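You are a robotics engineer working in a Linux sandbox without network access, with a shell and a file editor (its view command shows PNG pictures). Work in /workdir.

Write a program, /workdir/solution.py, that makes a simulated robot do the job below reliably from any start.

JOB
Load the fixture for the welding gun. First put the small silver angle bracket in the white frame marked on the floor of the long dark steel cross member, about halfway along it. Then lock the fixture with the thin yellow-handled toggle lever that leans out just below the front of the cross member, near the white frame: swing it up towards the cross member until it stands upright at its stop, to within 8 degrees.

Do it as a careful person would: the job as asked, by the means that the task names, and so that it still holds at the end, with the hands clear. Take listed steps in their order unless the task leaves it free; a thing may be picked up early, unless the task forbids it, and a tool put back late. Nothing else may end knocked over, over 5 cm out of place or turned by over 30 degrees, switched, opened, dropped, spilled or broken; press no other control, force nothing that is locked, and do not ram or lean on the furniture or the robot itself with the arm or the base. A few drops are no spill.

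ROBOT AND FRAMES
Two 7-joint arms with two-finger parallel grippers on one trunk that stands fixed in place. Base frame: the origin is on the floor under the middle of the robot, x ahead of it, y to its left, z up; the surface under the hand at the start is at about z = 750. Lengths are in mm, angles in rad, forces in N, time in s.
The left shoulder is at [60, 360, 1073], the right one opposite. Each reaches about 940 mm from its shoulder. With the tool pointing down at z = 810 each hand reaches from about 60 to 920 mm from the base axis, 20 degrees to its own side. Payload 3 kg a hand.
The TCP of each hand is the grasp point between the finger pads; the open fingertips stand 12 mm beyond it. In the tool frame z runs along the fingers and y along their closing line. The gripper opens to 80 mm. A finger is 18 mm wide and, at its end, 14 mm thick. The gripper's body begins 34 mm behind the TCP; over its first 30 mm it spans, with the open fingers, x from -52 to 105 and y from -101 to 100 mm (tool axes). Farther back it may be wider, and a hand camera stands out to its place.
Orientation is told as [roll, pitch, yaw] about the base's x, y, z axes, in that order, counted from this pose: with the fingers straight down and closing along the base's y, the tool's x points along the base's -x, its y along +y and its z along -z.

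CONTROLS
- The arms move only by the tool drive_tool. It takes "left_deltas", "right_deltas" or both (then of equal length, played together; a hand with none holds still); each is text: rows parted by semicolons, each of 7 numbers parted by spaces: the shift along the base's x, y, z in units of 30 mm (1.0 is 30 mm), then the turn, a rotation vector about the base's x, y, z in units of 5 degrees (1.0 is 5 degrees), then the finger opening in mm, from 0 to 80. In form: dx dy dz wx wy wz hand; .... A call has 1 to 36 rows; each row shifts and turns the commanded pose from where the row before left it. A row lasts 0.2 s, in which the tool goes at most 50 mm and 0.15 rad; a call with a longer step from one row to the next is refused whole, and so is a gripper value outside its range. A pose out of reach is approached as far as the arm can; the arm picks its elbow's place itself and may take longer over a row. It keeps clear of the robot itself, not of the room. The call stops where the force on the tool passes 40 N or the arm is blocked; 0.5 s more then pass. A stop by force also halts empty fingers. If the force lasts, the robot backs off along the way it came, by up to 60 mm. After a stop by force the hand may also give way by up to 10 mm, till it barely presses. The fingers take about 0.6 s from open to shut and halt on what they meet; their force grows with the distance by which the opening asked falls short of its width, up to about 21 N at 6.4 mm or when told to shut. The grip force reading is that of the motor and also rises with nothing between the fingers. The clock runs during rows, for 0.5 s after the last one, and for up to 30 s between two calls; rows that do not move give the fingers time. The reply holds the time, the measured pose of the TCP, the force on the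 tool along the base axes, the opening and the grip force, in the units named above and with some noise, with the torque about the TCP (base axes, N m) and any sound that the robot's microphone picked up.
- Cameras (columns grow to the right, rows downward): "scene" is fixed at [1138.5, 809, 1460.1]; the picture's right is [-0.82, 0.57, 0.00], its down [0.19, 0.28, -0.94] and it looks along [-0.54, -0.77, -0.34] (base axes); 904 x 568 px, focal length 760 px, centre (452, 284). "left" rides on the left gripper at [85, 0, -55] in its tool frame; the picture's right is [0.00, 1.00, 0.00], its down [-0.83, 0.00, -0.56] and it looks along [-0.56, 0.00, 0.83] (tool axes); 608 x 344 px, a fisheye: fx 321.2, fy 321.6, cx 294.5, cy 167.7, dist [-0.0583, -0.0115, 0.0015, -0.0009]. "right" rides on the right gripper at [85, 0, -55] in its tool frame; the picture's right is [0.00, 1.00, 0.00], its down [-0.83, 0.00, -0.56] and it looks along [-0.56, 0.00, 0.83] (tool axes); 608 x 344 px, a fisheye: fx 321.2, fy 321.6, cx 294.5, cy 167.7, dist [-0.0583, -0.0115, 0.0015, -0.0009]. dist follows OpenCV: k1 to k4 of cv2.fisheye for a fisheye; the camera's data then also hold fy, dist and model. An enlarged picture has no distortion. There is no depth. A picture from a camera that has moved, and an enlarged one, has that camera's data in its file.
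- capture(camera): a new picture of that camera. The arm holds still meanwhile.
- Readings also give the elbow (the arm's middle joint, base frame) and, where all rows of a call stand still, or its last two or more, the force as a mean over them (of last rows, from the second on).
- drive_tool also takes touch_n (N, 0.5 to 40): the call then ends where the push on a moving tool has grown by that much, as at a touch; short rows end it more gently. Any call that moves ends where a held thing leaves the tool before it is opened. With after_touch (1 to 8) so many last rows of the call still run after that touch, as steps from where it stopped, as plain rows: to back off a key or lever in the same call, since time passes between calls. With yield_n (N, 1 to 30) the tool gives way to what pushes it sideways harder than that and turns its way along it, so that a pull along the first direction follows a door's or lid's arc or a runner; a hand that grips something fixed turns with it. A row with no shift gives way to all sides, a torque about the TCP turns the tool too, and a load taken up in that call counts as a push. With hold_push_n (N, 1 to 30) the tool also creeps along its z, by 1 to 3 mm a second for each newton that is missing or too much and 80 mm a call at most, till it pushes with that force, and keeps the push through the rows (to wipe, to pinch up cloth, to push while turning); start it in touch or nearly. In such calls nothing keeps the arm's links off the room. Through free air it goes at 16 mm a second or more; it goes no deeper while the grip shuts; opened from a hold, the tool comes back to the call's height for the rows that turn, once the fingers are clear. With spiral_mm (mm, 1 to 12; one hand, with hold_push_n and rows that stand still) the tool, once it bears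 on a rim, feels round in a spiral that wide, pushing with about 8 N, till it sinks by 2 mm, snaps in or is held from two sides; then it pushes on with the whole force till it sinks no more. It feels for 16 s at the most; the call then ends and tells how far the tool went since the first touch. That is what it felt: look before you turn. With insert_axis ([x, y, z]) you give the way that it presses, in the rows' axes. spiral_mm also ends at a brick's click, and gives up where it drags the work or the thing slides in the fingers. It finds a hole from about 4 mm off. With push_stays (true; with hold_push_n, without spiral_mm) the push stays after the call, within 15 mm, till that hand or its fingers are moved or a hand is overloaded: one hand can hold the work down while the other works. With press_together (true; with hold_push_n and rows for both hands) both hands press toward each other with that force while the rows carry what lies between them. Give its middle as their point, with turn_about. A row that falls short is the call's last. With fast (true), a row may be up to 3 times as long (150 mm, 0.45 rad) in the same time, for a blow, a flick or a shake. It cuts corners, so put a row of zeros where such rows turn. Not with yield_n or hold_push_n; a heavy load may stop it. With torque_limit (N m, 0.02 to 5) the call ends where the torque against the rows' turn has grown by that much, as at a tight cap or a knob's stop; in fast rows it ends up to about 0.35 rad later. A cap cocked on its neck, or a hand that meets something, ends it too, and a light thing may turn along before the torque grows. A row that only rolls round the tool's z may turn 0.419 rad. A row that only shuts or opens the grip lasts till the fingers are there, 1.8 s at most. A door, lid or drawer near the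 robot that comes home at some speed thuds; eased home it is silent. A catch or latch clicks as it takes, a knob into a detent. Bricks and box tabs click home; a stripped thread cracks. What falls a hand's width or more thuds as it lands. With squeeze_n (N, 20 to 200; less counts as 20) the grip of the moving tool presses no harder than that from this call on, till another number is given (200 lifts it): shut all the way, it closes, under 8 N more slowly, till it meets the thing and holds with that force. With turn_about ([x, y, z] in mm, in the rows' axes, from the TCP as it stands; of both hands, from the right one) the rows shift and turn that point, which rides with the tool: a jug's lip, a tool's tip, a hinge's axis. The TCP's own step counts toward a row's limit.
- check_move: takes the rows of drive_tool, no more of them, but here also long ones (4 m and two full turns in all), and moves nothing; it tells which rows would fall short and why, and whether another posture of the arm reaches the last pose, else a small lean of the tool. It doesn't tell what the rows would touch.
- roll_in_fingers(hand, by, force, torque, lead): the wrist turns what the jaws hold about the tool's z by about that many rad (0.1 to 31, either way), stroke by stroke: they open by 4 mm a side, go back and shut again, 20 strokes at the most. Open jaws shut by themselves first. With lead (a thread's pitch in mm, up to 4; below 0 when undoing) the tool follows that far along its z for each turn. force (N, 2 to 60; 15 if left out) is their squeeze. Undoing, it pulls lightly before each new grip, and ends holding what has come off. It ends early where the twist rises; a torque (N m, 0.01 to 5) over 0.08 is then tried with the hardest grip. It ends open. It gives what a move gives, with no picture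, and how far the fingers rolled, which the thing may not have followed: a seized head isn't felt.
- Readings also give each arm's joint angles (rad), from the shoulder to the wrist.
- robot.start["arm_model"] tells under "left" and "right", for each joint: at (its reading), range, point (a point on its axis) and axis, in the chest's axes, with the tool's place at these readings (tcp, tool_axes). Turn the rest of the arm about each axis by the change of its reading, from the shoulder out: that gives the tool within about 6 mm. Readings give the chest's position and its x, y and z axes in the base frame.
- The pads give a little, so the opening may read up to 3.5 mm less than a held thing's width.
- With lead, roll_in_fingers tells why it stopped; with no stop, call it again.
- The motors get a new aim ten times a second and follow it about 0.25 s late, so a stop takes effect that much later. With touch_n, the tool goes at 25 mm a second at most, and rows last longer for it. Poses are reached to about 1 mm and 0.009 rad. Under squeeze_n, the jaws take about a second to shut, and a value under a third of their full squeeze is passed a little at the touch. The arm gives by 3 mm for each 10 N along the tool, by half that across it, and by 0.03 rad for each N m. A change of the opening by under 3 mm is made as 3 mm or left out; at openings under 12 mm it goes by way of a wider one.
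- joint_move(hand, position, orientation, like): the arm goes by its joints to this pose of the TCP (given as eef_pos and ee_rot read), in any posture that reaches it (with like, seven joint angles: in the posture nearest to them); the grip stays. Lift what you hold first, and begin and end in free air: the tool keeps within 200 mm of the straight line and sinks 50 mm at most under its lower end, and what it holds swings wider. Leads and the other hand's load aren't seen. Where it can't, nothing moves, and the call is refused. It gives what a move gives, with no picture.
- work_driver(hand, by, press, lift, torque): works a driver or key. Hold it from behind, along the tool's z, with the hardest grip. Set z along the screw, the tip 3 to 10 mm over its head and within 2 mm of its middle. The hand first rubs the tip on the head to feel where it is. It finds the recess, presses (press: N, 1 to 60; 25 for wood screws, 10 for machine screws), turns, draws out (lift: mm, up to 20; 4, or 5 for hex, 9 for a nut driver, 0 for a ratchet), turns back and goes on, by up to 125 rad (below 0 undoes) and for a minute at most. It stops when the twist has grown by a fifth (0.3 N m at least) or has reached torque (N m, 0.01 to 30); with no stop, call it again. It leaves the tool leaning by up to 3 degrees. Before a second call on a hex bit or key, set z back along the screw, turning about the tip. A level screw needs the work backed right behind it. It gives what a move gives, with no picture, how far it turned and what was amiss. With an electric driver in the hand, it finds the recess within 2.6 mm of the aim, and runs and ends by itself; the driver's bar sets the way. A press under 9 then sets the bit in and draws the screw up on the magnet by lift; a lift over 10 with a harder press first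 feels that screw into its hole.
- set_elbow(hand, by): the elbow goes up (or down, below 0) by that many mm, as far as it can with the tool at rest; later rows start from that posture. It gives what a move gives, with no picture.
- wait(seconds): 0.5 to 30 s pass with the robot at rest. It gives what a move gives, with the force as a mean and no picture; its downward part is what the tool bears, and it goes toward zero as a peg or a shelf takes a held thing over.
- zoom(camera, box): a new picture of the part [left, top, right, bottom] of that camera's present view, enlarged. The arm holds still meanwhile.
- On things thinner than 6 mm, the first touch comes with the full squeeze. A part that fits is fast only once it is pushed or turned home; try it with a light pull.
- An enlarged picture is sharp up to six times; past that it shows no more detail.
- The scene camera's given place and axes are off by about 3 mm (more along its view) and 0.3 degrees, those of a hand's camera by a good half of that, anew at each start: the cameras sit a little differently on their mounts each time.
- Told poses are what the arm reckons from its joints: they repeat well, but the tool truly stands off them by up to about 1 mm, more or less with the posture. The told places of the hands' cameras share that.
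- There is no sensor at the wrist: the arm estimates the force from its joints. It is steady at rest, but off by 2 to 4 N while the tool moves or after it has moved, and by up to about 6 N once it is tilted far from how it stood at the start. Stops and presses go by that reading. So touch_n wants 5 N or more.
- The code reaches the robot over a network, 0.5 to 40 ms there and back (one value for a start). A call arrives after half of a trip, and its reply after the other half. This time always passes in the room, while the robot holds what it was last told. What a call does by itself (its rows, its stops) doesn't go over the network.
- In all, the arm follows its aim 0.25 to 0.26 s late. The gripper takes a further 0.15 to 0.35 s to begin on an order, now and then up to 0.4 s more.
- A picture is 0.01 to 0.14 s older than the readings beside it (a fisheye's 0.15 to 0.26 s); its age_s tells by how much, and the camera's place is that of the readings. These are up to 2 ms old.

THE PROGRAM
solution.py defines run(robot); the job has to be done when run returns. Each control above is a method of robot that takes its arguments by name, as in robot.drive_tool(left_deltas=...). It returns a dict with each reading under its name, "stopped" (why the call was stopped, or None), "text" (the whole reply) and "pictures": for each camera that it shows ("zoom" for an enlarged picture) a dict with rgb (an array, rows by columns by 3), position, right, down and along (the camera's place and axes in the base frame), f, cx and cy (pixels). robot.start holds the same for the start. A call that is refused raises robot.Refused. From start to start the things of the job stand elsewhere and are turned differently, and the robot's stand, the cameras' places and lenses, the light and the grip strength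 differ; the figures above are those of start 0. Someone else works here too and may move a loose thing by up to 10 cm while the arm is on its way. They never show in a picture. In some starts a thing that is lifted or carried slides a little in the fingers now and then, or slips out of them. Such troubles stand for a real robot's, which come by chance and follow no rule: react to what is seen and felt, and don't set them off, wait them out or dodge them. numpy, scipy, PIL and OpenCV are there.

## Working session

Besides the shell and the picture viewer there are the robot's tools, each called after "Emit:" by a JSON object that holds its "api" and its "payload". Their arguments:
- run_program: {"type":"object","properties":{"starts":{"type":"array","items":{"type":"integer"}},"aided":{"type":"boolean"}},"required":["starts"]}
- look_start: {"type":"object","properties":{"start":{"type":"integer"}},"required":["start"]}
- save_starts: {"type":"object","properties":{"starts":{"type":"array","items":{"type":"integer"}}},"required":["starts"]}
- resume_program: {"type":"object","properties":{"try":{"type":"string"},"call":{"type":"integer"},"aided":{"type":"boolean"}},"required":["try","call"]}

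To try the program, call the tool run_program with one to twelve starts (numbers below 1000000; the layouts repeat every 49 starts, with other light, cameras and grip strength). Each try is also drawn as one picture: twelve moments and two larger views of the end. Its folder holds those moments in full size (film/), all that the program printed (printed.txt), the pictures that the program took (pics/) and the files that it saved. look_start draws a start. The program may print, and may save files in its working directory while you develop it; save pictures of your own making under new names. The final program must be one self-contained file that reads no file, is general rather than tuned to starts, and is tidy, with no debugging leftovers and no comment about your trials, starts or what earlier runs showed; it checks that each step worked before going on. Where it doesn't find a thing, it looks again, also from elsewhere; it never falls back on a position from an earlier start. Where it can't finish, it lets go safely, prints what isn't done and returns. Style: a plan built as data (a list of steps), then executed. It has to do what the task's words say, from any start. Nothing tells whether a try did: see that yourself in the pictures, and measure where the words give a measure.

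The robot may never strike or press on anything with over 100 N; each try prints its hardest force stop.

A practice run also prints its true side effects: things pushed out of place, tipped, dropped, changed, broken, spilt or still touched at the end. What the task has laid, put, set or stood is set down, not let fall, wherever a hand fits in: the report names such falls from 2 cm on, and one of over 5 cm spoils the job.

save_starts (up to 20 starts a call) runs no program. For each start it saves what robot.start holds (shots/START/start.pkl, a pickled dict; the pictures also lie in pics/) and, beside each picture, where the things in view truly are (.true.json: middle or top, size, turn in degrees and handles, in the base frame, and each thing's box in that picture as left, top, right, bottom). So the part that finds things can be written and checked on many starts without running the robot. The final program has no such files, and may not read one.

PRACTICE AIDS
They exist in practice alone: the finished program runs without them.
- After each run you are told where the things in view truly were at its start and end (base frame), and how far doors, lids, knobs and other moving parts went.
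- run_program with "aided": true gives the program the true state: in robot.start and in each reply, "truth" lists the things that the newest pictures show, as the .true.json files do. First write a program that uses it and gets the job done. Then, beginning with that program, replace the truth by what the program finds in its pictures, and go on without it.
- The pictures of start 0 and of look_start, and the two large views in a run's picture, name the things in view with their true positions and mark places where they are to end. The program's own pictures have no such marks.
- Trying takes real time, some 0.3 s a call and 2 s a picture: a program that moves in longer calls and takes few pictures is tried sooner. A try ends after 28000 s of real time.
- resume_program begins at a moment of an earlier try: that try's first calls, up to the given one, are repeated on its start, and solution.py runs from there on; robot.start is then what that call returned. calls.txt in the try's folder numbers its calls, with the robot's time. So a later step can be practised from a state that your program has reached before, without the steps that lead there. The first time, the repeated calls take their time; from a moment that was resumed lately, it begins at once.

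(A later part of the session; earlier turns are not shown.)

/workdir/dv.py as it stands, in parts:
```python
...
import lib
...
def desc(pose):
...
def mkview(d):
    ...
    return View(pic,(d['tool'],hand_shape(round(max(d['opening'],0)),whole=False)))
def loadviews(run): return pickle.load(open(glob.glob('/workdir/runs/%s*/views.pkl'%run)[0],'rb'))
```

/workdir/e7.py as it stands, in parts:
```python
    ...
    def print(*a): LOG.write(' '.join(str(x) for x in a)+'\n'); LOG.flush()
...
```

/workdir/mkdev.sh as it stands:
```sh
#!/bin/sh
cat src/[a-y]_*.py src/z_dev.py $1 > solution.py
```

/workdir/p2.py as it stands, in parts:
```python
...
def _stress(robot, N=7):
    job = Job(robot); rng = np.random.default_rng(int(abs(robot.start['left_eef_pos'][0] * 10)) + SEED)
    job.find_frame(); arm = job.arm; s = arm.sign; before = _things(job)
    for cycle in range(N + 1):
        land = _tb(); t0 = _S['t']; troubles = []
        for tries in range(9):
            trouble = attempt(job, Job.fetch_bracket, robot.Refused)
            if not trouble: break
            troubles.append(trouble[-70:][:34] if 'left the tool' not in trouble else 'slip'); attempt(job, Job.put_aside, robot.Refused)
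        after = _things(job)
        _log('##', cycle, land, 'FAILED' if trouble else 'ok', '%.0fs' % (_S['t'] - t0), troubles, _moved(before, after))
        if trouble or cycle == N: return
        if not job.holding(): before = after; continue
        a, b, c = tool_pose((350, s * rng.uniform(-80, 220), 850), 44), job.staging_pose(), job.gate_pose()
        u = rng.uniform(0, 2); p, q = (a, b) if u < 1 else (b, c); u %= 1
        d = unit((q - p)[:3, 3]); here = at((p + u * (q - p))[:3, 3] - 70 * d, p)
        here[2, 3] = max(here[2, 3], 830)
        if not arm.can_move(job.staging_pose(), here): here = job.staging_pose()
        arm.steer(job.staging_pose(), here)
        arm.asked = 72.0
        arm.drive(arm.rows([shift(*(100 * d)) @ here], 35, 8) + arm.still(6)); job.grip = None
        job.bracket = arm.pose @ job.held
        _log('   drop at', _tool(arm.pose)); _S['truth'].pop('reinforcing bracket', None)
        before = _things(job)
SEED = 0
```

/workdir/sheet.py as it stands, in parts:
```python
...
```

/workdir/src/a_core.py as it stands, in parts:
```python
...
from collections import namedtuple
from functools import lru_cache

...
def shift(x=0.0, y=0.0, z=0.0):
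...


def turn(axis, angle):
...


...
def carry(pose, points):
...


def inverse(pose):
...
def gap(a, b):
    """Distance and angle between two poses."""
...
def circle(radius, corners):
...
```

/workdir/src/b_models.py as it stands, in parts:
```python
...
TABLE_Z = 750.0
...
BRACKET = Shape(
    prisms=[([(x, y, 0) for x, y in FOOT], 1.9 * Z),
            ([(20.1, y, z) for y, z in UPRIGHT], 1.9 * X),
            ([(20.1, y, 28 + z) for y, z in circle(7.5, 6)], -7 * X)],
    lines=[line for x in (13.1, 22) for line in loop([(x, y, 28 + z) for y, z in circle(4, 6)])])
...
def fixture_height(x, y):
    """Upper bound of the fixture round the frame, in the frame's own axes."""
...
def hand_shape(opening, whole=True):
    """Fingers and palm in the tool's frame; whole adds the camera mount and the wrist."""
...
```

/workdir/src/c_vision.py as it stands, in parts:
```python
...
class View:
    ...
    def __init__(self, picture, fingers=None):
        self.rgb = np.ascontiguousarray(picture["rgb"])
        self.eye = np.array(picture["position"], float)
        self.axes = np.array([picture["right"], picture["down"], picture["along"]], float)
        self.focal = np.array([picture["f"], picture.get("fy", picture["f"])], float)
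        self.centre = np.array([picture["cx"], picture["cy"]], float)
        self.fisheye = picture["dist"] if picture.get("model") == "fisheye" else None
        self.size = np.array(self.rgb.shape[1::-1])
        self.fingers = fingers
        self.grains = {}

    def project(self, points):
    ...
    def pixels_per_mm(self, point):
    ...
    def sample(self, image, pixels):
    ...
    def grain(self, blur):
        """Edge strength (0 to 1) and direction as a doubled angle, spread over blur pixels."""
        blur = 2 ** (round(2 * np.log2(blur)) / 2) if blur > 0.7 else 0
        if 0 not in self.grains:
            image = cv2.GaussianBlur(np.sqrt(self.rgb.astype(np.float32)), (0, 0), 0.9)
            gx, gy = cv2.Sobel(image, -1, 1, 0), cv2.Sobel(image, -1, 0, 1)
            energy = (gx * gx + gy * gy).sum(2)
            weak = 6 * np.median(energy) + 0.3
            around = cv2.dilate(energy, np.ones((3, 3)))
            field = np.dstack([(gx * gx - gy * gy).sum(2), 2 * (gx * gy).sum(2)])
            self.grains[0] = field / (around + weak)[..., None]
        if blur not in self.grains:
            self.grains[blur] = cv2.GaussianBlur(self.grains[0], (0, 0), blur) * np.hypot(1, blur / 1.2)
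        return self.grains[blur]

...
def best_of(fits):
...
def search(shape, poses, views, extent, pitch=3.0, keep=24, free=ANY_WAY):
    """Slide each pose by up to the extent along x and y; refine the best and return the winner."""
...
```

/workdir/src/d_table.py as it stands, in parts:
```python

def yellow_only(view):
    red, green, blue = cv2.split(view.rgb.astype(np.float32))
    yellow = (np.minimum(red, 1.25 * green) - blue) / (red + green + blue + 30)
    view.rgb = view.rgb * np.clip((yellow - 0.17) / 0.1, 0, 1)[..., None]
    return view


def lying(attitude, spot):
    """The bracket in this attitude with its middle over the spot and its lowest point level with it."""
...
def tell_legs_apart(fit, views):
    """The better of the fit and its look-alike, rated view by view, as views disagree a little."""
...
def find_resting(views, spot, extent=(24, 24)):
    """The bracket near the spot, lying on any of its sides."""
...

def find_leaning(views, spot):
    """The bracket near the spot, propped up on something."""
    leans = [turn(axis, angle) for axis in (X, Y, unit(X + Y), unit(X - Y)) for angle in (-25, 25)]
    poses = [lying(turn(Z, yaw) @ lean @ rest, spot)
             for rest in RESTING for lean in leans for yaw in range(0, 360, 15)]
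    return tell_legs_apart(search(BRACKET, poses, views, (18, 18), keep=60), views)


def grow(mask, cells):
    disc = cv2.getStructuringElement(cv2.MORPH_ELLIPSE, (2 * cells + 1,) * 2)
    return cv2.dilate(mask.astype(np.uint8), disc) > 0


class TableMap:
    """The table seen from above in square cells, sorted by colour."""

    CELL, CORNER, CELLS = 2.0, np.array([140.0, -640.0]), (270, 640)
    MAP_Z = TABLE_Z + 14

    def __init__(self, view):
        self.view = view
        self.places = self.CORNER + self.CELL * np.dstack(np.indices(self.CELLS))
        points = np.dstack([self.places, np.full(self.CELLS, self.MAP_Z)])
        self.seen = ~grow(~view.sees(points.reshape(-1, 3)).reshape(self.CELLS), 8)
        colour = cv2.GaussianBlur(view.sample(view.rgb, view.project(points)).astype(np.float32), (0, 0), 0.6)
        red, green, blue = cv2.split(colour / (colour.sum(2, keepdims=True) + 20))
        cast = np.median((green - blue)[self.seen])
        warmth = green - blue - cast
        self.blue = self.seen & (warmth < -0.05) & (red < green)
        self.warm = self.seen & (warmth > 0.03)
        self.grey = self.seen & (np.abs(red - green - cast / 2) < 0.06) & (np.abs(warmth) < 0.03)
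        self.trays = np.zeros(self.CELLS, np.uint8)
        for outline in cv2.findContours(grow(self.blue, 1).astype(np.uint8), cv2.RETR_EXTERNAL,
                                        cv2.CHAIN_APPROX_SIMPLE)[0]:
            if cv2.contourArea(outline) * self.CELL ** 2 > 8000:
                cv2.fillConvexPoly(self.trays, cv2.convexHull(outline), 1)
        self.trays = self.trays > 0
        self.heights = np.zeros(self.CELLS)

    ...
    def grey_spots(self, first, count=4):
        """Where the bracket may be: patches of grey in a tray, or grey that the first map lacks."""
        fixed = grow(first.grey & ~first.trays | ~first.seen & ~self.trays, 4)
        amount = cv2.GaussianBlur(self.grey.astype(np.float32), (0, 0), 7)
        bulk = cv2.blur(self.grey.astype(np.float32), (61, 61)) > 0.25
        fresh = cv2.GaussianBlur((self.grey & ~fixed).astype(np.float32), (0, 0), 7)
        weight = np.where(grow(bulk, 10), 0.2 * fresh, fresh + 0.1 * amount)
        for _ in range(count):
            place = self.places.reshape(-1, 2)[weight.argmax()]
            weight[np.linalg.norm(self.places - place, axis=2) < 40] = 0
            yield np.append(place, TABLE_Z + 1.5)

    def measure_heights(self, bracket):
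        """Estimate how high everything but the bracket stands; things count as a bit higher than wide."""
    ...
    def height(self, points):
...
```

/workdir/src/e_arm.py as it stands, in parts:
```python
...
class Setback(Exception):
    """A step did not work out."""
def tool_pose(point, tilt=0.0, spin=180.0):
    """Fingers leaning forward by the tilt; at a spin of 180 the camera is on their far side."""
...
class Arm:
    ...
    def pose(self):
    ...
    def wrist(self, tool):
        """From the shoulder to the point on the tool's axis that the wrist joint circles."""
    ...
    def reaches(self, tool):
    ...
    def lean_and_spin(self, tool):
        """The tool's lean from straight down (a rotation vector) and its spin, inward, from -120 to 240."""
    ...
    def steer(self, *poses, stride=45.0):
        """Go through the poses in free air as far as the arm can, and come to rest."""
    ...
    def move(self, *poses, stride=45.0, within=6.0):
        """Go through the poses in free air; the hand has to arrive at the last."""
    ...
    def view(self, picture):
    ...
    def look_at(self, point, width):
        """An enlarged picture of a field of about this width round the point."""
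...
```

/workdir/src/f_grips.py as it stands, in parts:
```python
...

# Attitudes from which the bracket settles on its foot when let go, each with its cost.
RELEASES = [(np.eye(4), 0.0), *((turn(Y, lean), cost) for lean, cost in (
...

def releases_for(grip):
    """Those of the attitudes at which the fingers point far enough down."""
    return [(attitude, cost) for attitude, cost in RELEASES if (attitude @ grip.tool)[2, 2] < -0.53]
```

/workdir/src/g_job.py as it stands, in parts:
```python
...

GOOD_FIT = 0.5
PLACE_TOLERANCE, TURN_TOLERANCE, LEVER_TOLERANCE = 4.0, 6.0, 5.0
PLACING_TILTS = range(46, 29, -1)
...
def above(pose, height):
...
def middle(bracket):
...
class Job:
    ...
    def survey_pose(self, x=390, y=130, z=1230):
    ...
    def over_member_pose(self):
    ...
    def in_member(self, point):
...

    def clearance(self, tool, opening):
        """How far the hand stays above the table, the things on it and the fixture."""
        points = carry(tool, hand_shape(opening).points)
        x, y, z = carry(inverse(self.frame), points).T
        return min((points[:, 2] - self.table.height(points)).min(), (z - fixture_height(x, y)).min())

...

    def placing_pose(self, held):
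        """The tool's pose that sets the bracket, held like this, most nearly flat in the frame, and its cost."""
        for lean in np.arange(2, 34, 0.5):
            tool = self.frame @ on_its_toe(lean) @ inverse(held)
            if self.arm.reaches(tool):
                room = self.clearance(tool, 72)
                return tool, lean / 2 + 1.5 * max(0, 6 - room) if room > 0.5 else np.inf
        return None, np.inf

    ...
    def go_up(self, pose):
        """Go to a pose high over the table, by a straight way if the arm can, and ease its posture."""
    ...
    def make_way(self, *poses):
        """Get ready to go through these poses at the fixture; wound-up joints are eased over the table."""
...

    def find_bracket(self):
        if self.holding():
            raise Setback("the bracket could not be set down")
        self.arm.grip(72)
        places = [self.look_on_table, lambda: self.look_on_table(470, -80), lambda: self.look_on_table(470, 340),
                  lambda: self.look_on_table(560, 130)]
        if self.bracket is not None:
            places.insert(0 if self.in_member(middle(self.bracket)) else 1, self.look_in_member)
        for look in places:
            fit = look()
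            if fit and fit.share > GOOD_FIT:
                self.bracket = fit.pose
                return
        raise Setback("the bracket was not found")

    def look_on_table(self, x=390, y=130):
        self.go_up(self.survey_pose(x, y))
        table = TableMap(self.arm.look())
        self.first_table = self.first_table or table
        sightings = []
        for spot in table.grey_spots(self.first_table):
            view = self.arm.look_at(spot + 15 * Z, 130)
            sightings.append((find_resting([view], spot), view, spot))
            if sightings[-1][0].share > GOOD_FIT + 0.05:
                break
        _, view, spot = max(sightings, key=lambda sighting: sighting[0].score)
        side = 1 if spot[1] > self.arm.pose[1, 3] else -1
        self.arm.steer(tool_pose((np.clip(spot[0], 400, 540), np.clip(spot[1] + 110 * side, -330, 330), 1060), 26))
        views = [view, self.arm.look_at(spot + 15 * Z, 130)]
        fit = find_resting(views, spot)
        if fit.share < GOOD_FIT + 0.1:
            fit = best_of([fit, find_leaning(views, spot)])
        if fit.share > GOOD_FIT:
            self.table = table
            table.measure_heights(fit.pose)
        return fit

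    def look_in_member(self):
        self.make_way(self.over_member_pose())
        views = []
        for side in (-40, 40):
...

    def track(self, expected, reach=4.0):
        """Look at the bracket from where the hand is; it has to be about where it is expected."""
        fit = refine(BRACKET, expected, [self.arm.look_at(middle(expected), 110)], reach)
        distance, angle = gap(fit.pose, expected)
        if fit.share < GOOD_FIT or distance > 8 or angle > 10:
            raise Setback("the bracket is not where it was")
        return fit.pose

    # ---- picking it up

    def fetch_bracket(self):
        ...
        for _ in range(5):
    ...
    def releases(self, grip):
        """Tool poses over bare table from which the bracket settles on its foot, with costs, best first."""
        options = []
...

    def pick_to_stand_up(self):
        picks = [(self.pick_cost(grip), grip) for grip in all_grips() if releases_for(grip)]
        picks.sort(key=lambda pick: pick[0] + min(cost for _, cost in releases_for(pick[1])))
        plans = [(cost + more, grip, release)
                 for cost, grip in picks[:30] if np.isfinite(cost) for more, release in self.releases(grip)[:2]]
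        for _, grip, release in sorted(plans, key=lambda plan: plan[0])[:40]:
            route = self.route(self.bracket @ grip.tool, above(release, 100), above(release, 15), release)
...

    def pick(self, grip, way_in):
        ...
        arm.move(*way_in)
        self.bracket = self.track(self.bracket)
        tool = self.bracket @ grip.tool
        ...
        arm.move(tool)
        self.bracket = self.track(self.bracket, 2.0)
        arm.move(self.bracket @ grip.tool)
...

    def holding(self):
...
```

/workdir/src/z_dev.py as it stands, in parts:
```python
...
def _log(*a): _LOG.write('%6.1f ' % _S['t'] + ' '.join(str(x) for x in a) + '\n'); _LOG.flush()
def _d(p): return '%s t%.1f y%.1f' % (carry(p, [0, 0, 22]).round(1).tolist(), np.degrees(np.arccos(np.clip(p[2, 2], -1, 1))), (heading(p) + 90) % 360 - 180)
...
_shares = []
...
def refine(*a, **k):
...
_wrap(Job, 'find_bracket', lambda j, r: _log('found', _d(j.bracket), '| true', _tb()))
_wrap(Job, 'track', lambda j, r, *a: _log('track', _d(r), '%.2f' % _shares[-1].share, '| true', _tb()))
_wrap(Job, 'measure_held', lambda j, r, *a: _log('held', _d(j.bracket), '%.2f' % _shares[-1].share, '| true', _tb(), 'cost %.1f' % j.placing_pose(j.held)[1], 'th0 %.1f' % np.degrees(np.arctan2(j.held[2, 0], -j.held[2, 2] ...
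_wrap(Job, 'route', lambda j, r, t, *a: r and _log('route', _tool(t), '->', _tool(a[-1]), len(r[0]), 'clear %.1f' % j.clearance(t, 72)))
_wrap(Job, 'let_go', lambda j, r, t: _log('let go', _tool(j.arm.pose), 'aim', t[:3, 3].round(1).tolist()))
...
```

```bash
cd /workdir && f(){ grep -v -E "search|put_aside" runs/023_start$1/log.txt | awk -v a=$2 -v b=$3 '$1>=a && $1<=b' | cut -c1-170 | head -$4; }; echo S4; f 4 70 125 14; echo S17; grep -m1 -n "drop at" runs/023_start17/log.txt >/dev/null; f 17 250 300 8; echo S36; f 36 195 240 8; echo S0; f 0 240 330 14
```

```text
S4
  72.7 track [319.4, 141.5, 774.9] t0.1 y-93.1 0.72 | true [319.0, 141.0, 775.0] t0 y-93.0
  77.7   stop: stopped in row 5 (left hand): the held thing left the tool; the commanded pose is now the 
  77.7   move failed [335.0, 141.0, 846.0] lean[-2.0, -45.0] spin177 aim [336.0, 140.0, 846.0] lean[-2.0, -46.0] spin177 [1.023, -0.042, -0.251, 2.882, -2.145, 0.599, -0.
  77.7 == fetch_bracket stopped in row 5 (left hand): the held thing left the tool; the commanded pose is now the measured one  last fit [319.4, 141.5, 774.9] t0.1 y-93.1
  93.6   legs [339.4, 142.2, 769.9] t90.3 y-175.5 0.53 37
  93.6   legs [350.0, 193.0, 773.5] t85.8 y-42.4 0.63 73
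 100.4   legs [350.3, 202.4, 767.9] t17.7 y-87.0 0.46 36
 100.4   legs [351.9, 200.1, 774.4] t104.5 y63.2 0.46 28
 121.7   legs [961.8, 260.8, 1066.3] t83.7 y-163.4 0.55 42
 121.7 found [961.8, 260.8, 1066.3] t83.7 y-163.4 | true [353.0, 147.0, 784.0] t50 y-87.0
 121.7 == fetch_bracket the hand cannot get at the bracket  last fit [961.7, 260.4, 1066.8] t87.8 y19.7 0.34 | true [353.0, 147.0, 784.0] t50 y-87.0 [-0.1, 0.6, 0.1, 1.3,
S17
 257.3   legs [508.2, 17.5, 774.9] t84.7 y-63.9 0.43 17
 257.3   legs [513.5, 91.5, 774.1] t95.6 y-49.8 0.40 10
 257.3   legs [513.9, 104.4, 776.8] t89.8 y174.3 0.42 15
 257.3   legs [508.1, 6.5, 770.4] t9.7 y87.2 0.33 -7
 267.1   legs [482.9, 63.9, 785.1] t97.1 y-51.5 0.30 -15
 267.1   legs [514.9, 14.5, 791.7] t12.4 y86.7 0.27 -25
 288.1   legs [959.9, 330.0, 1067.6] t84.0 y-15.1 0.54 40
 288.1 found [959.9, 330.0, 1067.6] t84.0 y-15.1 | true [537.0, 139.0, 780.0] t33 y-161.0
S36
 200.3   legs [549.7, 209.1, 774.4] t10.9 y103.7 0.33 -9
 200.3   legs [511.8, 142.4, 772.5] t93.9 y-146.4 0.41 13
 200.3   legs [485.0, 159.7, 772.7] t96.6 y2.7 0.45 21
 200.3   legs [516.5, 198.6, 774.3] t9.2 y87.0 0.35 1
 210.3   legs [484.2, 159.8, 779.6] t96.9 y11.1 0.34 -9
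 210.3   legs [477.1, 113.8, 736.5] t162.7 y86.2 0.30 -16
 228.2   legs [961.3, 409.9, 1066.7] t83.5 y-162.2 0.52 35
 228.2 found [961.3, 409.9, 1066.7] t83.5 y-162.2 | true [552.0, 203.0, 781.0] t90 y-81.0
S0
 251.7   stop: stopped in row 27 (left hand): the arm was blocked (hand on something outside); the comman
 251.7   move failed [556.0, 151.0, 866.0] lean[1.0, 39.0] spin-0 aim [547.0, 149.0, 843.0] lean[1.0, 40.0] spin-0 [0.445, 0.634, -0.138, 1.682, 0.264, 1.497, 0.192]
 251.7 == fetch_bracket stopped in row 27 (left hand): the arm was blocked (hand on something outside); the commanded pose is now the measured one  last fit [563.9, 148.5
 268.3   legs [565.5, 149.4, 769.8] t89.9 y-90.7 0.77 153
 272.5   legs [564.6, 149.4, 773.6] t89.9 y-90.7 0.75 151
 272.5 found [564.6, 149.4, 773.6] t89.9 y-90.7 | true [562.0, 152.0, 772.0] t90 y-91.0
 272.5 route [547.0, 149.0, 788.0] lean[1.0, 40.0] spin-0 -> [437.0, 152.0, 772.0] lean[0.0, -20.0] spin0 2 clear -181.8
 284.0   stop: stopped in row 27 (left hand): the force on the tool passed its limit at 40 N (the reading
 284.0   move failed [547.0, 150.0, 864.0] lean[1.0, 40.0] spin-1 aim [547.0, 149.0, 843.0] lean[1.0, 40.0] spin-0 [0.45, 0.625, -0.134, 1.705, 0.26, 1.496, 0.194]
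 284.0 == fetch_bracket stopped in row 27 (left hand): the force on the tool passed its limit at 40 N (the readings are from after the stop); the commanded pose is now th
 300.5   legs [565.3, 149.6, 770.2] t89.9 y-90.7 0.77 152
 306.6   legs [564.4, 149.6, 773.9] t89.9 y-90.7 0.74 150
 306.6 found [564.4, 149.6, 773.9] t89.9 y-90.7 | true [562.0, 152.0, 772.0] t90 y-91.0
 306.6 route [547.0, 150.0, 789.0] lean[1.0, 40.0] spin-0 -> [437.0, 152.0, 772.0] lean[0.0, -20.0] spin0 2 clear -181.5
```

```bash
cd /workdir && cat > t19.py <<'EOF'
from dv import *
rows=[]
for run,t0,t1 in (('023_start4',85,101),('023_start17',250,268),('023_start36',195,211)):
    D=[d for d in loadviews(run) if t0<=d['t']<=t1]
    full=[d for d in D if not d['aim']][-1]; Z_=[d for d in D if d['aim']]
    t=full['truth']['reinforcing bracket']; v=mkview(full); im=v.rgb[:,:,::-1].copy()
    for k,d in enumerate(Z_):
        u=v.project(d['aim'][0]).astype(int); cv2.putText(im,str(k),(int(u[0])+8,int(u[1])),0,0.5,(0,255,255),1); cv2.circle(im,tuple(map(int,u)),2,(0,255,255),-1)
    print(run,t['centre'],[d['aim'][0].round().tolist() for d in Z_])
    rows.append(np.hstack([im,cv2.resize(Z_[0]['rgb'][:,:,::-1],(344,344)),cv2.resize(Z_[-1]['rgb'][:,:,::-1],(344,344))]))
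cv2.imwrite('v/a.png',np.vstack(rows))
EOF
python t19.py
```

```text
023_start4 [353.0, 147.0, 784.0] [[348.0, 148.0, 766.0], [380.0, 172.0, 766.0], [380.0, 172.0, 766.0]]
023_start17 [537.0, 139.0, 780.0] [[498.0, 24.0, 766.0], [486.0, 64.0, 766.0], [536.0, 138.0, 766.0], [498.0, -16.0, 766.0], [498.0, 24.0, 766.0]]
023_start36 [552.0, 203.0, 781.0] [[556.0, 194.0, 766.0], [502.0, 180.0, 766.0], [500.0, 128.0, 766.0], [504.0, 220.0, 766.0], [500.0, 128.0, 766.0]]
```

View /workdir/v/a.png

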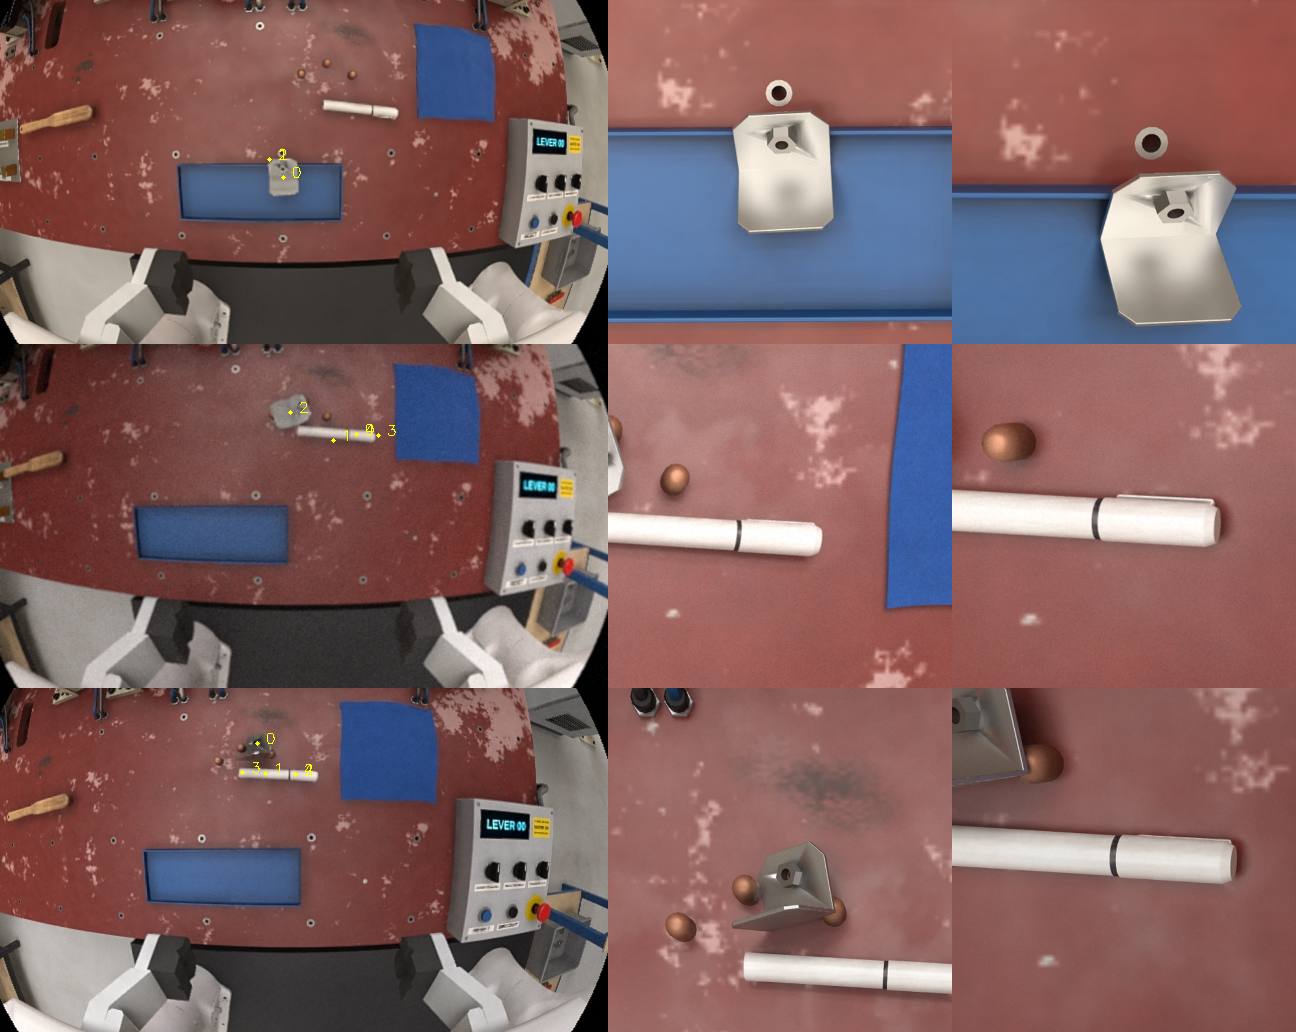

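```bash
cd /workdir && nproc && python - <<'EOF'
def sub(f,a,b,n=1):
    s=open(f).read(); assert s.count(a)>=1,(f,a); open(f,'w').write(s.replace(a,b,n))
c='src/c_vision.py'
sub(c,'''        self.fingers = fingers
''','''        self.fingers = fingers
        self.heeded = np.ones(self.rgb.shape[:2], bool)
''')
sub(c,"self.grains[0] = field / (around + weak)[..., None]","self.grains[0] = field * (self.heeded / (around + weak))[..., None]")
d='src/d_table.py'
s=open(d).read()
a=s.index('def grow(mask'); b=s.index('class TableMap')
grow=s[a:b]; s=s[:a]+s[b:]
s=s.replace('def yellow_only(view):',grow+'''def hues(image, blur):
    """The shares of red, green and blue in each pixel."""
    image = cv2.GaussianBlur(image.astype(np.float32), (0, 0), blur)
    return cv2.split(image / (image.sum(2, keepdims=True) + 20))


def grey_only(view, point):
    """Heed only the edges in or next to patches of grey, for things at about this point."""
    red, green, blue = hues(view.rgb, 2.0)
    coloured = (np.abs(red - green) > 0.09) | (np.abs(green - blue) > 0.07)
    scale = view.pixels_per_mm(point)
    view.heeded = grow(~grow(coloured, round(1.5 * scale)), round(5 * scale))
    return view


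def yellow_only(view):''')
s=s.replace('''        colour = cv2.GaussianBlur(view.sample(view.rgb, view.project(points)).astype(np.float32), (0, 0), 0.6)
        red, green, blue = cv2.split(colour / (colour.sum(2, keepdims=True) + 20))
''','''        red, green, blue = hues(view.sample(view.rgb, view.project(points)), 0.6)
''')
a=s.index('def find_leaning'); b=s.index('class TableMap')
s=s[:a]+'''def find_leaning(views, spot):
    """The bracket near the spot in any attitude, as when it is propped up on something."""
    tilts = np.degrees(np.arccos(np.linspace(-0.8, 0.995, 130)))
    leans = [turn(Y, tilt) @ turn(Z, 137.508 * i) for i, tilt in enumerate(tilts)]
    poses = [lying(turn(Z, yaw) @ lean, spot) for lean in leans for yaw in range(0, 360, 18)]
    return tell_legs_apart(search(BRACKET, poses, views, (16, 16), 4.0, keep=60), views)


'''+s[b:]
open(d,'w').write(s)
EOF
cat > t20.py <<'EOF'
from dv import *
from multiprocessing import Pool
cv2.setNumThreads(1)
J=[]
for r in sorted(glob.glob('runs/%s_*'%sys.argv[1])):
    seen=set()
    for i,d in enumerate(loadviews(r[5:]+'/')):
        if len(d['aim'])>1 and d['aim'][1]==130 and d['tool'][2,3]>1200:
            k=tuple((d['aim'][0]/10).round())
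            if k not in seen: seen.add(k); J.append((r[-7:],i,d))
def f(j):
    r,i,d=j; spot=d['aim'][0]-15*Z; t=d['truth'].get('reinforcing bracket')
    near=t and np.linalg.norm(np.array(t['centre'][:2])-spot[:2])<25
    a=find_resting([mkview(d)],spot); v=grey_only(mkview(d),spot); b=find_resting([v],spot)
    o='%s %d %s plain %.2f/%.0f grey %.2f/%.0f'%(r,i,'B t%d'%t['tilt'] if near else '-',a.share,a.score,b.share,b.score)
    if near: o+=' err %.0f dt %.0f'%(np.linalg.norm((carry(b.pose,[0,0,22])-t['centre'])[:2]),np.degrees(np.arccos(b.pose[2,2]))-t['tilt'])
    if b.score<120:
        t0=time.time(); c=find_leaning([v],spot); o+=' | lean %.2f/%.0f %s %.0fs'%(c.share,c.score,desc(c.pose) if near else '',time.time()-t0)
    return o
with Pool(4) as p:
    for o in p.map(f,J): print(o)
EOF
sed -i "s#'/workdir/runs/%s\*/views.pkl'%run#'/workdir/runs/%s*views.pkl'%run if run.endswith('/') else '/workdir/runs/%s*/views.pkl'%run#" dv.py
OMP_NUM_THREADS=1 OPENBLAS_NUM_THREADS=1 timeout 560 python t20.py 023 > v/o.txt; wc -l v/o.txt; grep -E "lean" v/o.txt | cut -c1-140 | head -40; grep -v lean v/o.txt | awk '{print $3,$4,$6,$8,$10,$12}' | tr '\n' ';'
```

```text
2
51 v/o.txt
_start0 3 B t0 plain 0.71/134 grey 0.64/110 err 5 dt 0 | lean 0.66/115 [320.6 -90.7 767.5] tilt 0.3 yaw -89.9 11s
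_start0 8 B t0 plain 0.77/147 grey 0.60/86 err 5 dt 2 | lean 0.58/81 [359.4  -2.5 778.6] tilt 2.3 yaw -90.0 13s
_start0 23 B t90 plain 0.77/153 grey 0.63/100 err 5 dt -0 | lean 0.63/100 [566.2 149.4 766.7] tilt 89.7 yaw -90.8 12s
_start0 53 B t90 plain 0.71/118 grey 0.71/117 err 3 dt 1 | lean 0.71/117 [447.9  50.2 773.2] tilt 90.7 yaw -88.6 13s
start17 3 B t0 plain 0.67/116 grey 0.63/102 err 3 dt 0 | lean 0.64/103 [317.9 294.9 768.4] tilt 0.3 yaw -90.2 13s
start17 7 B t0 plain 0.65/102 grey 0.65/102 err 1 dt 0 | lean 0.66/104 [339.8 218.5 778.8] tilt 0.5 yaw -94.4 14s
start17 17 B t90 plain 0.66/119 grey 0.57/84 err 1 dt 0 | lean 0.57/83 [556.5 231.2 770.7] tilt 89.9 yaw -20.4 12s
start17 27 - plain 0.43/17 grey 0.42/15 | lean 0.44/23  13s
start17 28 - plain 0.40/10 grey 0.43/17 | lean 0.43/17  15s
start17 29 B t33 plain 0.42/15 grey 0.42/16 err 42 dt 57 | lean 0.61/118 [538.2 138.5 773.7] tilt 34.2 yaw -160.7 14s
start17 30 - plain 0.33/-7 grey 0.33/-3 | lean 0.37/4  14s
start23 3 B t0 plain 0.72/135 grey 0.64/104 err 7 dt 1 | lean 0.64/104 [313.3 -56.7 764.3] tilt 0.8 yaw -89.8 14s
start23 7 B t0 plain 0.71/137 grey 0.63/109 err 6 dt 0 | lean 0.64/111 [ 311.1 -138.4  765.4] tilt 0.7 yaw -91.1 13s
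start23 12 B t90 plain 0.75/145 grey 0.63/101 err 4 dt 0 | lean 0.63/102 [556.  126.5 762.6] tilt 90.2 yaw -106.5 15s
start23 71 B t90 plain 0.77/149 grey 0.66/110 err 4 dt 0 | lean 0.66/110 [525.8 129.8 761.4] tilt 90.1 yaw -86.0 15s
start25 4 B t0 plain 0.72/132 grey 0.59/88 err 4 dt 0 | lean 0.59/88 [ 270.1 -298.8  771.7] tilt 0.1 yaw -89.8 14s
start25 18 B t90 plain 0.73/139 grey 0.63/100 err 3 dt -0 | lean 0.63/100 [ 550.9 -134.6  765.8] tilt 89.9 yaw -102.9 14s
start25 64 B t90 plain 0.67/105 grey 0.66/104 err 3 dt 1 | lean 0.66/102 [ 438.2 -149.8  775.3] tilt 91.2 yaw -88.4 13s
start25 74 B t90 plain 0.77/150 grey 0.68/116 err 3 dt -0 | lean 0.70/81 [ 555.3 -125.6  729.1] tilt 47.0 yaw 89.9 13s
start25 84 B t90 plain 0.74/144 grey 0.64/105 err 2 dt 0 | lean 0.64/105 [ 575.5 -130.   767. ] tilt 90.0 yaw -89.1 13s
start25 94 B t90 plain 0.74/143 grey 0.61/96 err 2 dt -0 | lean 0.61/96 [ 571.7 -142.1  766.6] tilt 90.0 yaw -83.3 12s
start36 3 B t0 plain 0.70/126 grey 0.64/104 err 4 dt 0 | lean 0.64/104 [315.8 271.1 763.5] tilt 0.5 yaw -90.0 13s
start36 8 B t90 plain 0.52/54 grey 0.52/56 err 8 dt -3 | lean 0.58/90 [550.3 194.  768.6] tilt 89.8 yaw -123.7 15s
start36 9 - plain 0.40/14 grey 0.37/6 | lean 0.32/-10  12s
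start36 10 - plain 0.31/-17 grey 0.35/1 | lean 0.31/-11  13s
start36 11 - plain 0.25/-35 grey 0.29/-14 | lean 0.24/-30  13s
start36 16 B t0 plain 0.76/140 grey 0.65/102 err 3 dt 0 | lean 0.64/101 [333.5  15.2 764.2] tilt 0.3 yaw -89.3 10s
start36 21 B t90 plain 0.33/-9 grey 0.34/-2 err 5 dt -11 | lean 0.51/68 [554.3 205.7 759.3] tilt 89.2 yaw -80.7 8s
start36 22 - plain 0.41/13 grey 0.41/12 | lean 0.45/26  14s
start36 23 - plain 0.45/21 grey 0.42/16 | lean 0.39/11  12s
start36 24 - plain 0.35/1 grey 0.37/5 | lean 0.36/3  9s
_start4 3 B t0 plain 0.69/114 grey 0.66/102 err 3 dt 0 | lean 0.65/100 [316.9 194.  768.2] tilt 0.4 yaw -89.9 5s
_start4 7 B t0 plain 0.67/103 grey 0.67/103 err 2 dt 0 | lean 0.67/103 [316.8 141.1 773.4] tilt 0.0 yaw -93.1 10s
_start4 12 B t50 plain 0.53/37 grey 0.53/37 err 14 dt 40 | lean 0.66/133 [350.7 147.6 780.2] tilt 50.3 yaw -87.0 9s
_start4 13 - plain 0.63/73 grey 0.39/8 | lean 0.57/48  5s
B t0 0.79/129 0.79/128 3 0;B t0 0.75/146 0.75/146 4 0;B t0 0.84/148 0.84/148 3 0;B t0 0.70/97 0.77/141 2 1;B t0 0.78/154 0.78/154 4 0;B t0 0.71/136 0.71/136 1 0;B t0 0.72/139 0.71/135 2 0;B t0 0.82/154 0.82/154 5 1;B t90 0.77/132 0.77/132 6 1;B t90 0.76/123 0.76/123 5 1;B t90 0.77/125 0.77/125 5 0;B t90 0.79/128 0.79/128 7 -2;B t90 0.76/121 0.76/121 6 0;B t0 0.81/154 0.81/154 3 0;B t0 0.81/152 0.81/152 3 0;B t90 0.72/129 0.72/129 4 -0;
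```

```bash
cd /workdir && python - <<'EOF'
def sub(f,a,b,n=1):
    s=open(f).read(); assert s.count(a)>=1,(f,a); open(f,'w').write(s.replace(a,b,n))
d='src/d_table.py'
sub(d,"round(5 * scale))","round(14 * scale))")
sub(d,'''"""Heed only the edges in or next to patches of grey, for things at about this point."""''','''"""Heed only the edges in and round patches of grey, for things at about this point."""''')
sub(d,"(61, 61)) > 0.25","(61, 61)) > 0.45")
g='src/g_job.py'
s=open(g).read()
a=s.index('    def find_bracket(self):'); b=s.index('    def track(self')
s=s[:a]+'''    def find_bracket(self):
        if self.holding():
            raise Setback("the bracket could not be set down")
        self.arm.grip(72)
        looks = [partial(self.look_on_table, *place) for place in ((390, 130), (470, -80), (470, 340), (560, 130))]
        if self.bracket is not None:
            looks.insert(0 if self.in_member(middle(self.bracket)) else 2, self.look_in_member)
        for look in looks:
            fit = look()
            if fit.share > GOOD_FIT and fit.score > FAIR_SCORE:
                self.bracket = fit.pose
                return
        raise Setback("the bracket was not found")

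    def look_at_spot(self, spot):
        return grey_only(self.arm.look_at(spot + 15 * Z, 130), spot)

    def sight_bracket(self, spots):
        """The spot that looks most like the bracket, with the view of it."""
        views, sightings = {}, []
        for find in (find_resting, find_leaning):
            for i, spot in enumerate(spots):
                views[i] = views.get(i) or self.look_at_spot(spot)
                sightings.append((find([views[i]], spot).score, i))
                if sightings[-1][0] > SURE_SCORE:
                    return spot, views[i]
        return spots[max(sightings)[1]], views[max(sightings)[1]]

    def look_on_table(self, x, y):
        """Survey the table from high up, then fix the bracket's pose with a second view from beside it."""
        self.go_up(self.survey_pose(x, y))
        self.table = TableMap(self.arm.look())
        self.first_table = self.first_table or self.table
        spot, view = self.sight_bracket(list(self.table.grey_spots(self.first_table)))
        aside = spot[1] + (110 if spot[1] > self.arm.pose[1, 3] else -110)
        self.arm.steer(tool_pose((np.clip(spot[0], 400, 540), np.clip(aside, -330, 330), 1060), 26))
        views = [view, self.look_at_spot(spot)]
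        fit = find_resting(views, spot)
        if fit.score < SURE_SCORE:
            fit = best_of([fit, find_leaning(views, spot)])
        self.table.measure_heights(fit.pose)
        return fit

    def look_in_member(self):
        self.make_way(self.over_member_pose())
        views = []
        for side in (-40, 40):
            self.arm.move(shift(y=side) @ self.over_member_pose(), within=15)
            views.append(self.arm.look_at(self.frame[:3, 3], 300))
        return find_resting(views, self.frame[:3, 3], (54, 120))

'''+s[b:]
s=s.replace('GOOD_FIT = 0.5\n','GOOD_FIT, FAIR_SCORE, SURE_SCORE = 0.5, 60, 95\n')
a=s.index('    def clearance(self'); b=s.index('    def placing_pose(self')
s=s[:a]+'''    def fixture_room(self, points):
        x, y, z = carry(inverse(self.frame), points).T
        return (z - fixture_height(x, y)).min()

    def awkwardness(self, tool, opening):
        """A cost for working with the hand at this pose; infinite where it cannot."""
        lean, spin = self.arm.lean_and_spin(tool)
        if np.linalg.norm(lean) > 58 or not -112 < spin < 232 or not self.arm.reaches(tool):
            return np.inf
        hand = carry(tool, hand_shape(opening).points)
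        if hand[:, 2].min() < TABLE_Z + 1 or self.fixture_room(hand) < 0.5:
            return np.inf
        cramped = max(0.0, 200 - np.linalg.norm(self.arm.wrist(tool)[:2])) / 20
        tight = max(0.0, 6 - (hand[:, 2] - self.table.height(hand)).min()) / 2
        return np.sum((lean / 30 + 0.6 * Y) ** 2) + abs(spin - 150) / 120 + cramped ** 2 + min(tight ** 2, 10 + tight)

'''+s[b:]
s=s.replace("room = self.clearance(tool, 72)","room = self.fixture_room(carry(tool, hand_shape(72).points))")
s=s.replace("Tool poses over bare table from which the bracket settles on its foot, with costs, best first.","Tool poses over bare table at which to let the bracket go, with their costs, best first.")
s=s.replace('''        picks.sort(key=lambda pick: pick[0] + min(cost for _, cost in releases_for(pick[1])))
        plans = [(cost + more, grip, release)
                 for cost, grip in picks[:30] if np.isfinite(cost) for more, release in self.releases(grip)[:2]]
''','''        picks.sort(key=lambda pick: pick[0] + min(cost for _, cost in releases_for(pick[1])))
        plans = [(cost + more, grip, release)
                 for cost, grip in picks[:40] if np.isfinite(cost) for more, release in self.releases(grip)[:2]]
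''')
open(g,'w').write(s)
sub('src/a_core.py','import lru_cache','import lru_cache, partial')
f='src/f_grips.py'
s=open(f).read()
a=s.index('# Attitudes from which'); b=s.index('def releases_for')
s=s[:a]+'''# Attitudes to let the bracket go in, with their costs: it settles on its foot or, failing that, on its back.
RELEASES = [
    *((turn(Y, lean), cost) for lean, cost in ((0, 0), (14, 1), (24, 2), (30, 3.5), (-15, 1), (-30, 3), (-45, 8))),
    *((turn(X, lean), cost) for lean, cost in ((15, 1.5), (-15, 1.5), (28, 4), (-28, 4))),
    *((turn(Y, lean), cost) for lean, cost in ((-58, 12), (90, 9), (75, 10), (110, 11), (130, 14))),
]


'''+s[b:]
open(f,'w').write(s)
sub('src/z_dev.py',"'clear %.1f' % j.clearance(t, 72)","'cost %.1f' % j.awkwardness(t, 72)")
EOF
f(){ grep -v -E "search|put_aside|legs" runs/023_start$1/log.txt | awk -v a=$2 -v b=$3 '$1>=a && $1<=b' | cut -c1-190 | head -$4; }; f 25 185 260 10; f 23 120 160 4
```

```text
 194.3 found [550.1, -134.0, 770.9] t90.4 y-102.8 | true [552.0, -137.0, 772.0] t90 y-103.0
 194.3 route [533.0, -130.0, 786.0] lean[9.0, 39.0] spin-13 -> [465.0, -130.0, 772.0] lean[0.0, -20.0] spin0 2 clear -179.5
 206.9 track [554.9, -137.9, 768.1] t90.8 y-102.9 0.52 | true [552.0, -137.0, 772.0] t90 y-103.0
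 210.4   stop: stopped in row 3 (right hand): the arm was blocked (hand on something outside); the comman
 210.4 == fetch_bracket the fingers met something on their way down to the bracket  last fit [554.9, -137.9, 768.1] t90.8 y-102.9 0.52 | true [552.0, -137.0, 772.0] t90 y-103.0 [0.4, 0.6, -0
 232.8 found [550.1, -133.8, 770.9] t90.5 y-102.8 | true [552.0, -137.0, 772.0] t90 y-103.0
 232.8 route [533.0, -130.0, 786.0] lean[8.0, 40.0] spin-13 -> [465.0, -130.0, 772.0] lean[0.0, -20.0] spin0 2 clear -179.8
 245.1 == fetch_bracket the bracket is not where it was  last fit [555.2, -137.7, 766.8] t91.5 y-102.7 0.40 | true [552.0, -137.0, 772.0] t90 y-103.0 [0.5, 0.6, -0.1, 1.8, 0.4, 1.4, 0.3] (33
 127.8 == fetch_bracket the bracket is not where it was  last fit [557.5, 130.1, 767.2] t86.2 y-103.9 0.17 | true [560.0, 127.0, 772.0] t90 y-107.0 [0.5, 0.7, -0.1, 1.7, 0.1, 1.5, 0.1] (32s 
 149.8 found [555.5, 126.7, 766.7] t90.7 y-106.5 | true [560.0, 127.0, 772.0] t90 y-107.0
 149.8 route [539.0, 132.0, 782.0] lean[11.0, 39.0] spin-17 -> [465.0, 130.0, 772.0] lean[0.0, -20.0] spin0 2 clear -181.0
```

```bash
cd /workdir && python - <<'EOF'
g='src/g_job.py'
s=open(g).read()
a=s.index('    def track(self'); b=s.index('    # ---- picking it up')
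s=s[:a]+'''    def track(self):
        """Look at the bracket from where the hand is; it has to be about where it was."""
        view = self.arm.look_at(middle(self.bracket), 110)
        fit = search(BRACKET, [self.bracket], [view], (10, 10), 2.0)
        fit = best_of([fit, *(refine(BRACKET, above(self.bracket, z), [view]) for z in (0, -4, 4))])
        distance, angle = gap(fit.pose, self.bracket)
        if fit.share < GOOD_FIT or distance > 14 or angle > 10:
            raise Setback("the bracket is not where it was")
        self.bracket = fit.pose

'''+s[b:]
s=s.replace("self.bracket = self.track(self.bracket)","self.track()").replace("self.bracket = self.track(self.bracket, 2.0)","self.track()")
open(g,'w').write(s)
z='src/z_dev.py'; s=open(z).read()
s=s.replace("_log('track', _d(r), '%.2f' % _shares[-1].share","_log('track', _d(j.bracket), '%.2f' % max(_shares[-5:], key=lambda f: f.score).share"); open(z,'w').write(s)
s=open('p2.py').read()
s=s.replace("if trouble or cycle == N: return","if trouble or cycle == N: return").replace("for tries in range(9):","for tries in range(5):").replace('SEED = 0','SEED = 1')
s=s.replace("troubles.append(trouble[-70:][:34] if 'left the tool' not in trouble else 'slip')","troubles.append((trouble.split(': ')[-1][:30]) if 'left the tool' not in trouble else 'slip')")
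open('p2.py','w').write(s)
EOF
./mkdev.sh p2.py
```

```text
(no output)
```

Emit:
{"api": "run_program", "payload": {"starts": [4,17,36,9], "aided": true}}

```text
start 4: the program ran to its end; ended at 248 s after 163 calls; force stops 0; side effects: none; picture: runs/024_start4/film.png
truly, at the start (base frame, mm): reinforcing bracket middle [320.0, 193.0, 775.0], turned -90.0 degrees; white frame in the cross member top [970.0, 270.0, 1043.0], turned -90.0 degrees; yellow toggle lever middle [779.0, 166.0, 992.0], turned to 60.0 degrees (shut 0.0, open 60.0)
truly, at the end (base frame, mm): reinforcing bracket middle [539.0, 217.0, 772.0], turned -91.0 degrees; white frame in the cross member top [970.0, 270.0, 1043.0], turned -90.0 degrees; yellow toggle lever middle [779.0, 166.0, 992.0], turned to 60.0 degrees (shut 0.0, open 60.0)
truly, parts that move: yellow toggle lever turns from 0 (shut) to 60 (open) degrees: 60 at the start, 60 to 60 on the way, 60 at the end; green weld button slides from 0 (shut) to 4 (open) mm: -0 at the start, -0 to -0 on the way, -0 at the end; white jaw button slides from 0 (shut) to 4 (open) mm: -0 at the start, -0 to -0 on the way, -0 at the end

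start 17: the program ran to its end; ended at 774 s after 462 calls; force stops 0; side effects: worn cap was pushed out of place; bracket was dropped, not set down; reinforcing bracket was let fall 22 cm into its place; picture: runs/024_start17/film.png
truly, at the start (base frame, mm): reinforcing bracket middle [320.0, 292.0, 775.0], turned -90.0 degrees; white frame in the cross member top [970.0, 320.0, 1043.0], turned -90.0 degrees; yellow toggle lever middle [779.0, 216.0, 992.0], turned to 60.0 degrees (shut 0.0, open 60.0)
truly, at the end (base frame, mm): reinforcing bracket middle [514.0, 226.0, 772.0], turned -90.0 degrees; white frame in the cross member top [970.0, 320.0, 1043.0], turned -90.0 degrees; yellow toggle lever middle [779.0, 216.0, 992.0], turned to 60.0 degrees (shut 0.0, open 60.0)
truly, parts that move: yellow toggle lever turns from 0 (shut) to 60 (open) degrees: 60 at the start, 60 to 60 on the way, 60 at the end; clamp switch turns from 0 (shut) to 60 (open) degrees: 0 at the start, 0 to 0 on the way, 0 at the end; blue reset button slides from 0 (shut) to 4 (open) mm: -0 at the start, -0 to -0 on the way, -0 at the end

start 36: the program ran to its end; ended at 514 s after 333 calls; force stops 0; side effects: bracket was dropped, not set down; reinforcing bracket was let fall 16 cm into its place; picture: runs/024_start36/film.png
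truly, at the start (base frame, mm): reinforcing bracket middle [320.0, 269.0, 775.0], turned -90.0 degrees; white frame in the cross member top [970.0, 420.0, 1043.0], turned -90.0 degrees; yellow toggle lever middle [779.0, 316.0, 992.0], turned to 60.0 degrees (shut 0.0, open 60.0)
truly, at the end (base frame, mm): reinforcing bracket middle [588.0, 127.0, 752.0], turned -157.0 degrees; white frame in the cross member top [970.0, 420.0, 1043.0], turned -90.0 degrees; yellow toggle lever middle [779.0, 316.0, 992.0], turned to 60.0 degrees (shut 0.0, open 60.0)
truly, parts that move: yellow toggle lever turns from 0 (shut) to 60 (open) degrees: 60 at the start, 60 to 60 on the way, 60 at the end; inner right clamp arm turns from -3 (shut) to 100 (open) degrees: -0.4 at the start, -0.4 to -0.4 on the way, -0.4 at the end; clamp switch turns from 0 (shut) to 60 (open) degrees: 0 at the start, 0 to 0 on the way, 0 at the end; blue reset button slides from 0 (shut) to 4 (open) mm: -0 at the start, -0 to -0 on the way, -0 at the end; weld switch turns from 0 (shut) to 60 (open) degrees: 0 at the start, 0 to 0 on the way, 0 at the end; zero count button slides from 0 (shut) to 4 (open) mm: -0 at the start, -0 to -0 on the way, -0 at the end; program dial turns from 0 (shut) to 90 (open) degrees: 0 at the start, 0 to 0 on the way, 0 at the end; red stop button slides from 0 (shut) to 8 (open) mm: 0 at the start, 0 to 0 on the way, 0 at the end

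start 9: the program ran to its end; ended at 471 s after 333 calls; force stops 0; side effects: bracket is still touched; bracket was dropped, not set down; reinforcing bracket was let fall 9 cm into its place; picture: runs/024_start9/film.png
truly, at the start (base frame, mm): reinforcing bracket middle [320.0, 24.0, 775.0], turned -90.0 degrees; white frame in the cross member top [970.0, 220.0, 1043.0], turned -90.0 degrees; yellow toggle lever middle [779.0, 116.0, 992.0], turned to 60.0 degrees (shut 0.0, open 60.0)
truly, at the end (base frame, mm): reinforcing bracket middle [368.0, 130.0, 1222.0], turned -90.0 degrees; white frame in the cross member top [970.0, 220.0, 1043.0], turned -90.0 degrees; yellow toggle lever middle [779.0, 116.0, 992.0], turned to 60.0 degrees (shut 0.0, open 60.0)
truly, parts that move: yellow toggle lever turns from 0 (shut) to 60 (open) degrees: 60 at the start, 60 to 60 on the way, 60 at the end; green weld button slides from 0 (shut) to 4 (open) mm: -0 at the start, -0 to -0 on the way, -0 at the end; white jaw button slides from 0 (shut) to 4 (open) mm: -0 at the start, -0 to -0 on the way, -0 at the end; inner left clamp arm turns from -3 (shut) to 100 (open) degrees: -0.4 at the start, -0.4 to -0.4 on the way, -0.4 at the end; clamp switch turns from 0 (shut) to 60 (open) degrees: 0 at the start, 0 to 0 on the way, 0 at the end; blue reset button slides from 0 (shut) to 4 (open) mm: -0 at the start, -0 to -0 on the way, -0 at the end
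```

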